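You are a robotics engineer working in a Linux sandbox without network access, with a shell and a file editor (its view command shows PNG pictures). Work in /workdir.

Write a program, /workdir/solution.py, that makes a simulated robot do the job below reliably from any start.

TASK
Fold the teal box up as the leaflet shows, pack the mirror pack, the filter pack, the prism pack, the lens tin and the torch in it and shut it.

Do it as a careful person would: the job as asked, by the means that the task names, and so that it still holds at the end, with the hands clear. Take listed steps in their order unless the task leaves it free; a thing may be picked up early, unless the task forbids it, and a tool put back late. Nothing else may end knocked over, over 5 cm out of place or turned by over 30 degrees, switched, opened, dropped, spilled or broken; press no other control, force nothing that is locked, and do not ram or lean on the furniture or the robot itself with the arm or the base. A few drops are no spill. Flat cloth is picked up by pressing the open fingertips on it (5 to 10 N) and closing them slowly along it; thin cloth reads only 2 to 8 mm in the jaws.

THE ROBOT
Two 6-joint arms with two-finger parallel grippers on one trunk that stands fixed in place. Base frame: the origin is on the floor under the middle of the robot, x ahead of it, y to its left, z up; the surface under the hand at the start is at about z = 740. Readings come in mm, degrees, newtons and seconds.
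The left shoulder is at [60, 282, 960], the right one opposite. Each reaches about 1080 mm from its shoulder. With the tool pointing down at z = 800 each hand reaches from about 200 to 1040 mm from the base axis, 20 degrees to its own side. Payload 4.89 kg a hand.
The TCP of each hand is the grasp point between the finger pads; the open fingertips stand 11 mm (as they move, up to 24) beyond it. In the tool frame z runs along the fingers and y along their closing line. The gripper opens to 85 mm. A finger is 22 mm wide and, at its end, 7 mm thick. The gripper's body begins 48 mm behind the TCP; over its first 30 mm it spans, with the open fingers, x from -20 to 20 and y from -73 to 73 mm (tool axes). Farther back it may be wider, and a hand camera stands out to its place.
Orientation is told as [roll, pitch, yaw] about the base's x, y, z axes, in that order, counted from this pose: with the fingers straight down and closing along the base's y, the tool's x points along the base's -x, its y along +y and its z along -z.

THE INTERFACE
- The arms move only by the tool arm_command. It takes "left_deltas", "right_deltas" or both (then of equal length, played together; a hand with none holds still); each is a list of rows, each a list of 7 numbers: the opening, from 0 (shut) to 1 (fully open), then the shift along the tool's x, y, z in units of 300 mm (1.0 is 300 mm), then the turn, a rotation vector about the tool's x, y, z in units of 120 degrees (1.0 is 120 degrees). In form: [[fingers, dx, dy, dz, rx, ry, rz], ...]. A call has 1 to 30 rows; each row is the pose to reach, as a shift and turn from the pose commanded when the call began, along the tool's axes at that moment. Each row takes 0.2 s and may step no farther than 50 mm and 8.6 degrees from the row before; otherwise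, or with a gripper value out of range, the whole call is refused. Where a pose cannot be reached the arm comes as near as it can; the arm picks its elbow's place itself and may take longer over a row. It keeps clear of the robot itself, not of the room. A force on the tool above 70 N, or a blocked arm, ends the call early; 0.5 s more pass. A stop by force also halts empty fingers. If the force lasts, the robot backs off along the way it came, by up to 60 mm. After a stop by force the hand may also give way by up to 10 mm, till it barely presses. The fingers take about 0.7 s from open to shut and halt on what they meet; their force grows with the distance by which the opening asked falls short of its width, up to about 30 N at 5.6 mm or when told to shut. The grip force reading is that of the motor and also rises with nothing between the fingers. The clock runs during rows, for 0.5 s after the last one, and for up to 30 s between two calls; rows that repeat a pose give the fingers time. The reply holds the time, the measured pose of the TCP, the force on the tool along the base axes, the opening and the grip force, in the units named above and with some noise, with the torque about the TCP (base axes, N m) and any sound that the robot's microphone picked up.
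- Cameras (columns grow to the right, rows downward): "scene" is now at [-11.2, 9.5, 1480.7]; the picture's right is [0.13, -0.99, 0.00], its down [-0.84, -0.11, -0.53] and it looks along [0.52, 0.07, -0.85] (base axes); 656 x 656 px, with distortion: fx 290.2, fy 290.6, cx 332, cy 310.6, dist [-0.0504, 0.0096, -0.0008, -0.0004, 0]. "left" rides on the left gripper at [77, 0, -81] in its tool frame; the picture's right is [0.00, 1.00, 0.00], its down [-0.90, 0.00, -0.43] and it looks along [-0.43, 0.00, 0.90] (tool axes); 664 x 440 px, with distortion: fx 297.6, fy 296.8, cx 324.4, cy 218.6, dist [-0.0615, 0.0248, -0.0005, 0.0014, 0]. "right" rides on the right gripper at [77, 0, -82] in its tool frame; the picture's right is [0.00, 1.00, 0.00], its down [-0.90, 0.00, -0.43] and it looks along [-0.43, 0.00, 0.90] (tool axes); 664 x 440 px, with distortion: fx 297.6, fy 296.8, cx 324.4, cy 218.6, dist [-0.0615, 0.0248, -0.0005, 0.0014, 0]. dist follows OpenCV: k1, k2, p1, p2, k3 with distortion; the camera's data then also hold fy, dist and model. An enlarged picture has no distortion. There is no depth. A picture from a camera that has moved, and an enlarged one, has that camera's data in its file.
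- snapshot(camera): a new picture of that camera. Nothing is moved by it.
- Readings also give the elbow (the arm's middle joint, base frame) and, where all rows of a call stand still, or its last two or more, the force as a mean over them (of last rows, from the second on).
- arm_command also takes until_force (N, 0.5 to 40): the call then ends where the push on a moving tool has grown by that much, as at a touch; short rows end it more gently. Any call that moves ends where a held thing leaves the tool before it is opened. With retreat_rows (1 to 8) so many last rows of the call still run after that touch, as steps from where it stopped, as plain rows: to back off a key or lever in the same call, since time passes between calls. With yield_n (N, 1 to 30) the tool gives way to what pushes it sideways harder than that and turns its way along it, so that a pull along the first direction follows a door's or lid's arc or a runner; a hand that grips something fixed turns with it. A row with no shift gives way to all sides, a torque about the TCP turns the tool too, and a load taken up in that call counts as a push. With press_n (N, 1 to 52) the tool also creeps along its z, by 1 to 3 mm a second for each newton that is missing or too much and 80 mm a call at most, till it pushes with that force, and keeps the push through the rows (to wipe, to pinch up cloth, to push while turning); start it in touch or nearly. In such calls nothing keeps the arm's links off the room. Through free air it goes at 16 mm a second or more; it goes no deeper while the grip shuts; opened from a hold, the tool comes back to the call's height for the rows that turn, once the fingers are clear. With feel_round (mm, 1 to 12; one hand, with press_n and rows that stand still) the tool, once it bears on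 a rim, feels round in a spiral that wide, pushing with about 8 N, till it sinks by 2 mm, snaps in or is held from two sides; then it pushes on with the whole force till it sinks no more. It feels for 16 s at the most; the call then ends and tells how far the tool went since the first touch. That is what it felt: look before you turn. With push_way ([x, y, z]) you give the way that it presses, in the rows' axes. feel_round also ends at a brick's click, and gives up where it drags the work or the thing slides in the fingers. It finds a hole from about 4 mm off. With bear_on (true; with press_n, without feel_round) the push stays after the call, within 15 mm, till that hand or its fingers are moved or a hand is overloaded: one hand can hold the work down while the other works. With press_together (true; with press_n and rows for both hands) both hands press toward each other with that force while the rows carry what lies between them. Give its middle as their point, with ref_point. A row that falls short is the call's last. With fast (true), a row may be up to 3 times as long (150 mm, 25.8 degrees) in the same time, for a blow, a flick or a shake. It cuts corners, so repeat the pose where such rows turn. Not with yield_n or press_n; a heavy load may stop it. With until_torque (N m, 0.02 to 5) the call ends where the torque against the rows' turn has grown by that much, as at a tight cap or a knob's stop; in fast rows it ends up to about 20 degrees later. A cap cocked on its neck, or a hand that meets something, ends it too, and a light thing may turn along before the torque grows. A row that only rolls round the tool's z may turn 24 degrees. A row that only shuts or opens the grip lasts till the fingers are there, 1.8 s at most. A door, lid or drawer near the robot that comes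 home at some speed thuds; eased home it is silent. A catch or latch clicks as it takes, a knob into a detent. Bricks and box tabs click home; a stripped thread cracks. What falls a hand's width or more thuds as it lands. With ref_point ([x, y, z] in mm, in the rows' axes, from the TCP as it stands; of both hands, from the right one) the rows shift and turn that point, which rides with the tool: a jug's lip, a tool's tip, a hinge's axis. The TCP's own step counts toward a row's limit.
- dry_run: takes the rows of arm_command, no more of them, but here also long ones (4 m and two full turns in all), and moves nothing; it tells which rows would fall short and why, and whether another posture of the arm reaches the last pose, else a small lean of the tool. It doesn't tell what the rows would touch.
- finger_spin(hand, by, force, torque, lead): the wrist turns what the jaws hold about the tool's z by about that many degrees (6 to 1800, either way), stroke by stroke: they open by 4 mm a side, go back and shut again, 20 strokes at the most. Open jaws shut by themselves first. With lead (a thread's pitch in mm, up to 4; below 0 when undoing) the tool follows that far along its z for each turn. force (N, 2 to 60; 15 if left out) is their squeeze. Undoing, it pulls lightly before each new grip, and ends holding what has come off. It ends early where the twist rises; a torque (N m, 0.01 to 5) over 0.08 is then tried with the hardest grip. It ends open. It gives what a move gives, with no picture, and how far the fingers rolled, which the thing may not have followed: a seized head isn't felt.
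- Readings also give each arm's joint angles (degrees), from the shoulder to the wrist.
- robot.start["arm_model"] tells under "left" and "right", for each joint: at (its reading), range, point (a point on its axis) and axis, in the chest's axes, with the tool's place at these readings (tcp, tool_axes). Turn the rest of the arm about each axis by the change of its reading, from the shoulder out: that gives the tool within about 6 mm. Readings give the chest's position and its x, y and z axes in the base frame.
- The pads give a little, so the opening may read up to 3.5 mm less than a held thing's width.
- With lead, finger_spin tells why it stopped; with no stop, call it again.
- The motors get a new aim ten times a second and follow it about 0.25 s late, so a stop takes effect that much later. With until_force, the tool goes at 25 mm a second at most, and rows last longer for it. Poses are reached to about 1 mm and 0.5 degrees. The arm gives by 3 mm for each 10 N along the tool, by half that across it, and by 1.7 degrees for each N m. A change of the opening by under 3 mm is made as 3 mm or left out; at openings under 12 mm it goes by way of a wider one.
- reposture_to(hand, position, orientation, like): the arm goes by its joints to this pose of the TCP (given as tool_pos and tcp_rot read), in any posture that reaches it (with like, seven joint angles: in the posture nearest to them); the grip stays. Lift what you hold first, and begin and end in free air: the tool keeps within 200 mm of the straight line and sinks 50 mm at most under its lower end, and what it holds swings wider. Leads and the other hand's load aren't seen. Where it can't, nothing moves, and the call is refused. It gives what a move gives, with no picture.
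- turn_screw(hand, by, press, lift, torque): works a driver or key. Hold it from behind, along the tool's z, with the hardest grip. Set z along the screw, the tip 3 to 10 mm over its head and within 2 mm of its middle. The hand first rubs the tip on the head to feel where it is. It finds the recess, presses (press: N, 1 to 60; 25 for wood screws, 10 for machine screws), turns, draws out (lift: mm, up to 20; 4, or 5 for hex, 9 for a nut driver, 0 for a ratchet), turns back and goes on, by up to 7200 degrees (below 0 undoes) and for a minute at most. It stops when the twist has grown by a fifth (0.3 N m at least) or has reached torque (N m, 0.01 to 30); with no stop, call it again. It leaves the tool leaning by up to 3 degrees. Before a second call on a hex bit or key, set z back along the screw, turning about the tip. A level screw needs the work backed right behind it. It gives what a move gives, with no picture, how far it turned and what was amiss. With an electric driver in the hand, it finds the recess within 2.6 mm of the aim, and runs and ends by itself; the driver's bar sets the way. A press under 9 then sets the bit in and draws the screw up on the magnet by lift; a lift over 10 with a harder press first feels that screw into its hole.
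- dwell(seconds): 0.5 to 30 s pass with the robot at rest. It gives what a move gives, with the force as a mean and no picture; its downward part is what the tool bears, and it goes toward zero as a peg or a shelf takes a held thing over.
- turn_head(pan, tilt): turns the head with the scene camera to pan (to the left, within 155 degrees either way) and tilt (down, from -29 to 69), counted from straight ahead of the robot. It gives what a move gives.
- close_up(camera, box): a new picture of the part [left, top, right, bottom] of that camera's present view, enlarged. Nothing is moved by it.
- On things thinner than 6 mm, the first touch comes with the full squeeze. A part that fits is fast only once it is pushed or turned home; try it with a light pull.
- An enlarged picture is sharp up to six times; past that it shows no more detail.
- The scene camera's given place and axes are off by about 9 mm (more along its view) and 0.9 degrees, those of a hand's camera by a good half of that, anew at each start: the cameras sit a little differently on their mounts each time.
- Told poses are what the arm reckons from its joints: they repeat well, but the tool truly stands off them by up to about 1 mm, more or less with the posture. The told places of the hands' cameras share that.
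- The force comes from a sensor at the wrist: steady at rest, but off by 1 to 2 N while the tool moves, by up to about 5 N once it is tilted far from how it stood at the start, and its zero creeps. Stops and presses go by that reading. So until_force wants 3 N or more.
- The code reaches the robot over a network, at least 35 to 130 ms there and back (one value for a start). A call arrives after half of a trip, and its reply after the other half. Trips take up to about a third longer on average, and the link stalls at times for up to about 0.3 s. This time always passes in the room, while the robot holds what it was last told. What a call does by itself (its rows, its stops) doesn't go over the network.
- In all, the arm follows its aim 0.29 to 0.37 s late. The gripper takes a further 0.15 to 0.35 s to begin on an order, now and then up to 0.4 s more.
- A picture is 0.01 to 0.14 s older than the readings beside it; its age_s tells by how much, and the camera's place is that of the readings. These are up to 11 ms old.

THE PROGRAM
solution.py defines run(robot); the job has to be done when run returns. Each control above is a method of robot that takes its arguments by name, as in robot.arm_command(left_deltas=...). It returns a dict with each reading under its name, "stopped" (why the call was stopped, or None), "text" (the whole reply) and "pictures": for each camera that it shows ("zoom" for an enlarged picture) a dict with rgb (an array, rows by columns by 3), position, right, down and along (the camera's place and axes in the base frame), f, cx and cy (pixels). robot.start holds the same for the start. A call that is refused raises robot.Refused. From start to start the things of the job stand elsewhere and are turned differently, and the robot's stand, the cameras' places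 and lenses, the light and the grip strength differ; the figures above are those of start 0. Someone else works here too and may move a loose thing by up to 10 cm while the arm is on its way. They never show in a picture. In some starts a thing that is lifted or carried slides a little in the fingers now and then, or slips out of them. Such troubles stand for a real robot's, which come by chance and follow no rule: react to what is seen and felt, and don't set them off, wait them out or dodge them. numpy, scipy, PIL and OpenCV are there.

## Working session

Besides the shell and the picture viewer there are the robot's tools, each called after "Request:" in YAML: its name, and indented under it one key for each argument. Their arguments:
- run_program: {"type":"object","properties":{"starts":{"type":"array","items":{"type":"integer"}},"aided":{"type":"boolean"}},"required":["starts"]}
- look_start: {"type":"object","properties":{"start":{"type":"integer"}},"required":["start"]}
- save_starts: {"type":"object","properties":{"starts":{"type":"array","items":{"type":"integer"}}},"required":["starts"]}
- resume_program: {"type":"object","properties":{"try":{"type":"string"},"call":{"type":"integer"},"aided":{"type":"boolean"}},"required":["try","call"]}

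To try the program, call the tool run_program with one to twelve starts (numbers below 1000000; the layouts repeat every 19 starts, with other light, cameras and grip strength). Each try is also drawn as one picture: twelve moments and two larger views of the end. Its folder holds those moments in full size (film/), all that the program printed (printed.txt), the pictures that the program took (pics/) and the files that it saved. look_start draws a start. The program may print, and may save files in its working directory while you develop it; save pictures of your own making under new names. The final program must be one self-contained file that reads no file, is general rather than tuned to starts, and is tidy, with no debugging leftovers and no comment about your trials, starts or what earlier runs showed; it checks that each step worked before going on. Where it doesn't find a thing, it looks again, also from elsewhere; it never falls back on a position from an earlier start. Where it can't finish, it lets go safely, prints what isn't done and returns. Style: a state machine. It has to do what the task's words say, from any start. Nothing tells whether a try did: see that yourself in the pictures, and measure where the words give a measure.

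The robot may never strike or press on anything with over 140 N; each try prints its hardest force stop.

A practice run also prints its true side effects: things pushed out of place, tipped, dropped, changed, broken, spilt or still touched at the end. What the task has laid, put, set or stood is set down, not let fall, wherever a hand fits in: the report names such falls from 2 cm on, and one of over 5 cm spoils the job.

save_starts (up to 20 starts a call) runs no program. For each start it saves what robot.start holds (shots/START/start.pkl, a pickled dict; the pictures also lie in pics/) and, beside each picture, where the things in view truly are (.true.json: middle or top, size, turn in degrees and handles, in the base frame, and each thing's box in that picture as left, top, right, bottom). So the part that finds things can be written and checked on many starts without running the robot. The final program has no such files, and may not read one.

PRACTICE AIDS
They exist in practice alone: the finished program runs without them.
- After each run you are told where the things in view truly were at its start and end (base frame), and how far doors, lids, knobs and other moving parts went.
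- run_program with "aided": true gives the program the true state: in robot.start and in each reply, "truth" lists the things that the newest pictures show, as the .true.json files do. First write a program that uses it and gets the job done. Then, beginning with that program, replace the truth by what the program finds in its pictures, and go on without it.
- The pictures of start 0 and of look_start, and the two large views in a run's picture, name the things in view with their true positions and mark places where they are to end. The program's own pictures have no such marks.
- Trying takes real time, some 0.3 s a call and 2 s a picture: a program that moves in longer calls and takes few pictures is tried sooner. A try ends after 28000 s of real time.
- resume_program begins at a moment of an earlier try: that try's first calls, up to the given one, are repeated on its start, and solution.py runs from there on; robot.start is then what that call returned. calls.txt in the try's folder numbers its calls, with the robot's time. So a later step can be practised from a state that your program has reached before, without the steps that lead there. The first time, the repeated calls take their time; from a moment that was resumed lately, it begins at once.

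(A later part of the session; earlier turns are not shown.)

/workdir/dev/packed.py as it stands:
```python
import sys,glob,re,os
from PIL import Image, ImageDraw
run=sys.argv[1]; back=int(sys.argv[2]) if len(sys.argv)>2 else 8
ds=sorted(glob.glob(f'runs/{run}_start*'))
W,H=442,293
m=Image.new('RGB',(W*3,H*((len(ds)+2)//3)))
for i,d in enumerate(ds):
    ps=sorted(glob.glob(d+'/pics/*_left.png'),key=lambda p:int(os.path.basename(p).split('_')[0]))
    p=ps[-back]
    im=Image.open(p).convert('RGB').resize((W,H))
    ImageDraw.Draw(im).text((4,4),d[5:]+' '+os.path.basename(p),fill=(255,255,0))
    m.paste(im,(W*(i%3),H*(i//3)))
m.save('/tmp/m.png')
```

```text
truly, parts that move: teal box left lid wing turns from 90 (shut) to 0 (open) degrees: 0 at the start, 0 to 127.7 on the way, 87.7 at the end; teal box left back ear turns from 90 (shut) to 0 (open) degrees: 0 at the start, -28.9 to 143.7 on the way, 89.5 at the end; teal box back wall turns from 90 (shut) to 0 (open) degrees: -0 at the start, -0 to 90.2 on the way, 88.8 at the end; teal box lid turns from 90 (shut) to 0 (open) degrees: 0 at the start, -0.1 to 91.3 on the way, 91.3 at the end; teal box left side turns from 90 (shut) to 0 (open) degrees: 0 at the start, 0 to 146.9 on the way, 89.5 at the end; teal box lid flap turns from 90 (shut) to 0 (open) degrees: 0 at the start, 0 to 122.7 on the way, 88.6 at the end; teal box right lid wing turns from 90 (shut) to 0 (open) degrees: 0 at the start, 0 to 126.9 on the way, 87.7 at the end; teal box right back ear turns from 90 (shut) to 0 (open) degrees: 0 at the start, -23.8 to 146.2 on the way, 89.5 at the end
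The box is packed and shut.

start 295: the program ran to its end; ended at 1213 s after 520 calls; force stops 0; side effects: none; picture: runs/089_start295/film.png
truly, at the start (base frame, mm): teal box middle [405.0, 253.0, 741.0], turned -77.0 degrees; mirror pack middle [489.0, 39.0, 753.0], turned -89.0 degrees; teal box inside top [407.0, 253.0, 743.0], turned -77.0 degrees; filter pack middle [489.0, -51.0, 752.0], turned -89.0 degrees; prism pack middle [404.0, 38.0, 755.0], turned -89.0 degrees; lens tin middle [404.0, -52.0, 753.0], turned -89.0 degrees; torch middle [319.0, -8.0, 753.0], turned -89.0 degrees; teal box left lid wing middle [606.0, 403.0, 741.0], turned to 0.0 degrees (shut 90.0, open 0.0); teal box lid middle [625.0, 304.0, 741.0], turned to 0.0 degrees (shut 90.0, open 0.0); teal box left back ear middle [492.0, 386.0, 741.0], turned to 0.0 degrees (shut 90.0, open 0.0); cream goods tray middle [404.0, -7.0, 746.0], turned -89.0 degrees; teal box back wall middle [518.0, 279.0, 741.0], turned to -0.0 degrees (shut 90.0, open 0.0); blue cloth middle [661.0, -309.0, 766.0], its own corners [[783.0, -305.0, 745.0], [675.0, -345.0, 745.0], [540.0, -335.0, 764.0], [673.0, -315.0, 792.0]], 20% lying open; teal box lid flap middle [729.0, 328.0, 741.0], turned to 0.0 degrees (shut 90.0, open 0.0); teal box right lid wing middle [651.0, 206.0, 741.0], turned to 0.0 degrees (shut 90.0, open 0.0); teal box left side middle [380.0, 361.0, 741.0], turned to 0.0 degrees (shut 90.0, open 0.0)
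truly, at the end (base frame, mm): teal box inside top [437.0, 294.0, 743.0], turned -90.0 degrees; cream goods tray middle [404.0, -7.0, 746.0], turned -89.0 degrees; teal box left lid wing middle [438.0, 377.0, 771.0], turned to 87.7 degrees (shut 90.0, open 0.0); teal box left side middle [435.0, 381.0, 766.0], turned to 89.5 degrees (shut 90.0, open 0.0); teal box lid middle [441.0, 294.0, 789.0], turned to 91.2 degrees (shut 90.0, open 0.0); teal box right side middle [435.0, 208.0, 766.0], turned to 89.6 degrees (shut 90.0, open 0.0); teal box right lid wing middle [438.0, 212.0, 771.0], turned to 87.7 degrees (shut 90.0, open 0.0); teal box wall top middle [347.0, 295.0, 789.0], turned to 91.5 degrees (shut 90.0, open 0.0); teal box back wall middle [527.0, 294.0, 766.0], turned to 89.0 degrees (shut 90.0, open 0.0); teal box lid flap middle [354.0, 295.0, 769.0], turned to 88.7 degrees (shut 90.0, open 0.0); teal box inner wall middle [350.0, 295.0, 766.0], turned to 87.7 degrees (shut 90.0, open 0.0); teal box front wall middle [343.0, 295.0, 766.0], turned to 89.4 degrees (shut 90.0, open 0.0); orange t-shirt middle [695.0, 755.0, 746.0], its own corners (two of the hem, then the upper outer ends) [[861.0, 879.0, 742.0], [529.0, 879.0, 742.0], [626.0, 776.0, 745.0], [764.0, 771.0, 745.0]], the middle of its top edge [695.0, 855.0, 746.0], 49% lying open; blue cloth middle [661.0, -309.0, 766.0], its own corners [[783.0, -305.0, 745.0], [675.0, -345.0, 745.0], [540.0, -335.0, 764.0], [673.0, -315.0, 792.0]], 20% lying open; grey tray middle [685.0, -335.0, 752.0], turned 180.0 degrees
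truly, parts that move: teal box left lid wing turns from 90 (shut) to 0 (open) degrees: 0 at the start, 0 to 128.1 on the way, 87.7 at the end; teal box lid turns from 90 (shut) to 0 (open) degrees: 0 at the start, -0.2 to 91.2 on the way, 91.2 at the end; teal box left back ear turns from 90 (shut) to 0 (open) degrees: 0 at the start, -27.9 to 143.9 on the way, 89.5 at the end; teal box back wall turns from 90 (shut) to 0 (open) degrees: -0 at the start, -0.2 to 90.4 on the way, 89 at the end; teal box lid flap turns from 90 (shut) to 0 (open) degrees: 0 at the start, 0 to 122.5 on the way, 88.7 at the end; teal box right lid wing turns from 90 (shut) to 0 (open) degrees: 0 at the start, 0 to 126.4 on the way, 87.7 at the end; teal box left side turns from 90 (shut) to 0 (open) degrees: 0 at the start, 0 to 146.5 on the way, 89.5 at the end; teal box right side turns from 90 (shut) to 0 (open) degrees: 0 at the start, 0 to 146.6 on the way, 89.6 at the end
The box is packed and shut.
```

```bash
cd /workdir; python3 dev/packed.py 089 7; cp /tmp/m.png /tmp/m_open.png; python3 dev/packed.py 089 1; cp /tmp/m.png /tmp/m_shut.png; for d in runs/089_start*; do echo $d $(grep -c dwell $d/calls.txt) $(wc -l < $d/calls.txt); done; cmp solution.py dev/solution_v4_final.py && cmp solution.py runs/089_start295/solution.py && cmp solution.py runs/088_start272/solution.py && echo "solution.py is the tested file"; grep -nE "open\(|pickle|truth|import |#" solution.py | grep -v -- "-----" | head -30
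```

```text
runs/089_start284 15 528
runs/089_start285 15 527
runs/089_start286 15 524
runs/089_start287 15 530
runs/089_start288 15 528
runs/089_start289 15 558
runs/089_start290 15 539
runs/089_start291 15 543
runs/089_start292 15 522
runs/089_start293 15 532
runs/089_start294 15 524
runs/089_start295 15 520
solution.py is the tested file
7:import itertools
8:import re
9:from collections import Counter, namedtuple
10:from enum import Enum
12:import cv2
13:import numpy as np
14:from scipy.optimize import least_squares
15:from scipy.spatial.transform import Rotation
76:# A panel of the flat blank: the panel it hangs on, the way from the crease to the free edge,
77:# its outline (ending on the crease) and the outline's edges that are creases, not cuts.
260:# Points of panels and where a view shows them; the normals are a pixel long, and longer in close views.
395:# A good's size, its colour (hue, spread of hue, least saturation; none for the tin) and its spot in the box.
405:# The middle of the face that a good rests on, the heading of its length and the good as it lies.
734:# The inner pad's u, the fingertips' w and the opening that roll the inner wall down.
1493:# What a state does, how often it may do so, where the box has to stand for it and how to tell that it is done.
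```

View /tmp/m_open.png

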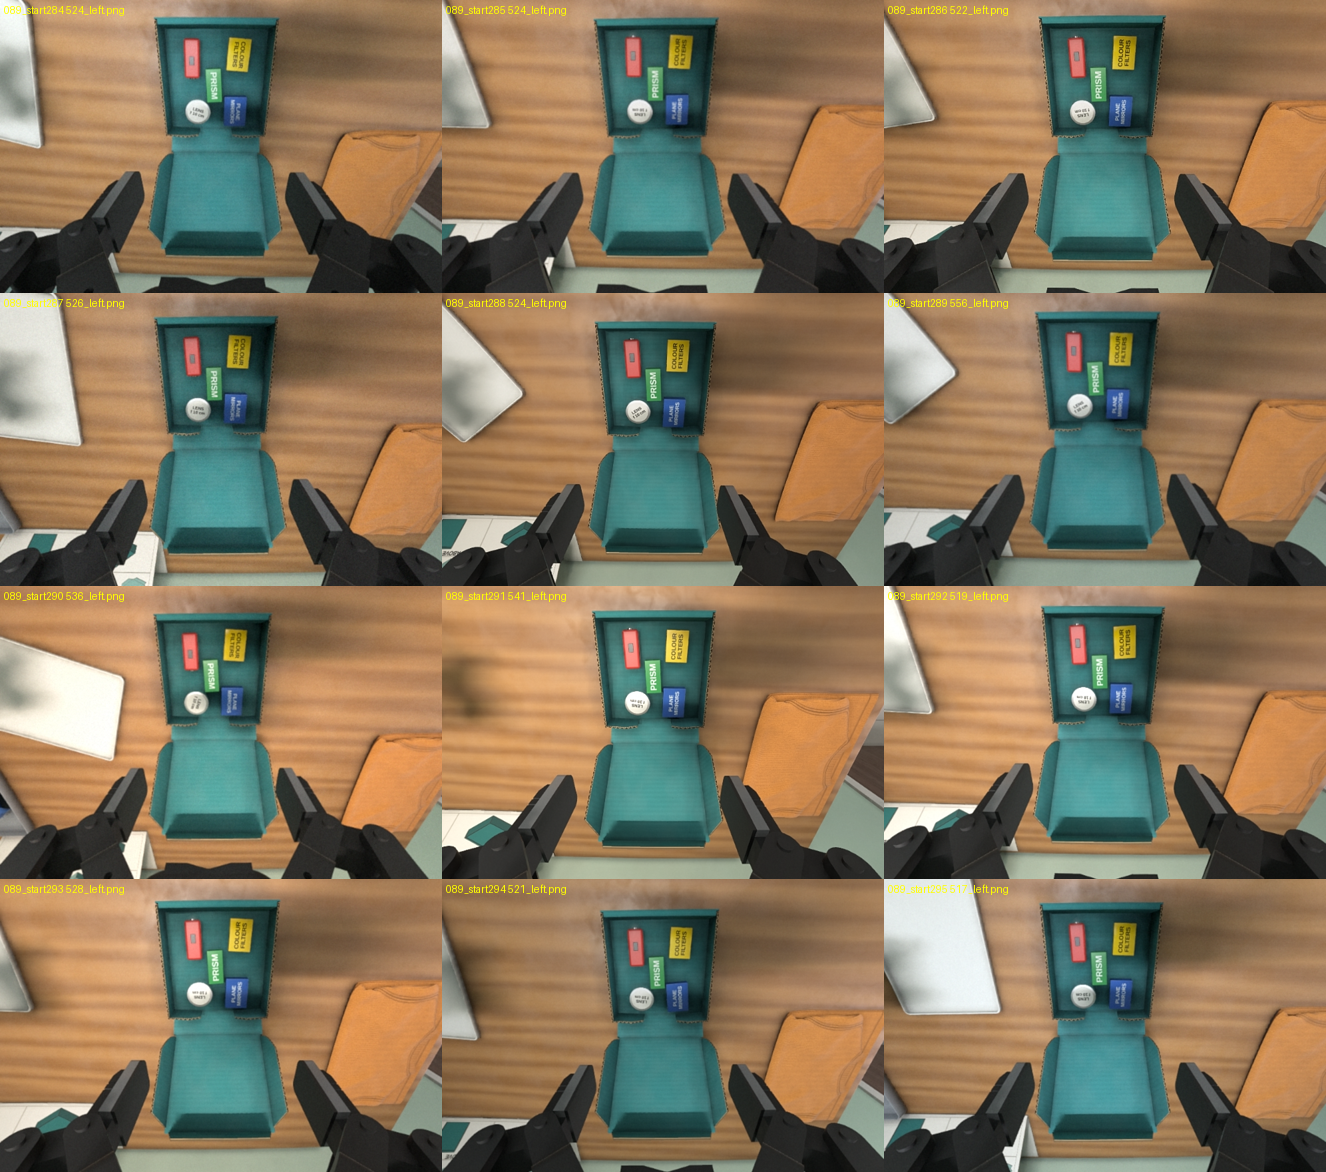

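View /tmp/m_shut.png

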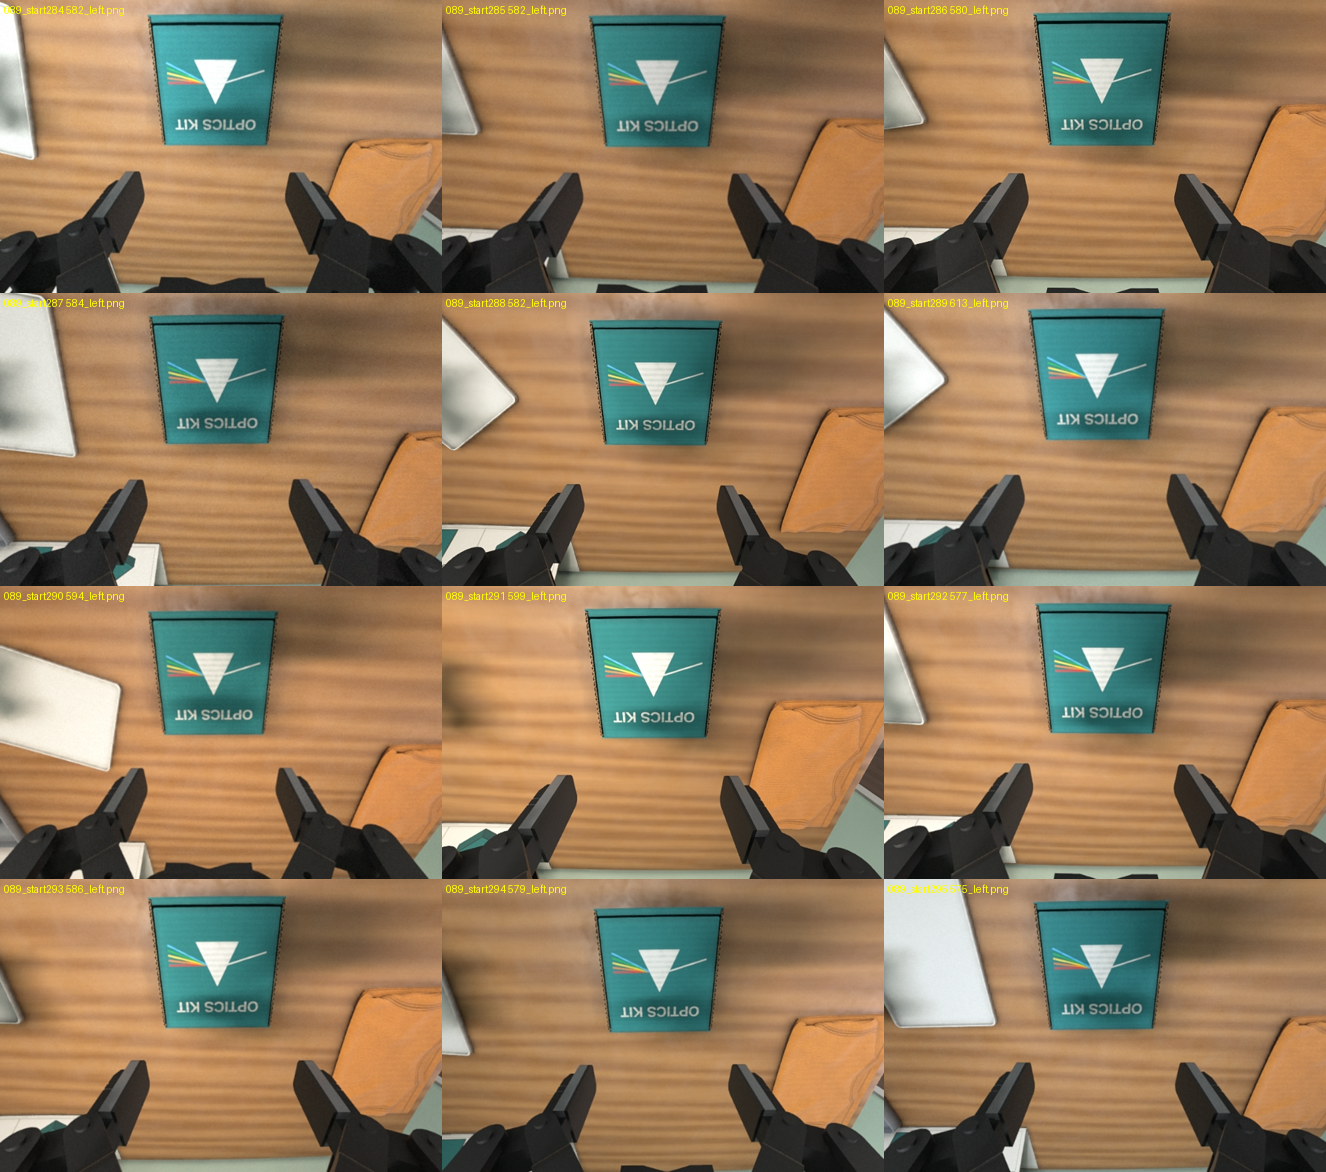

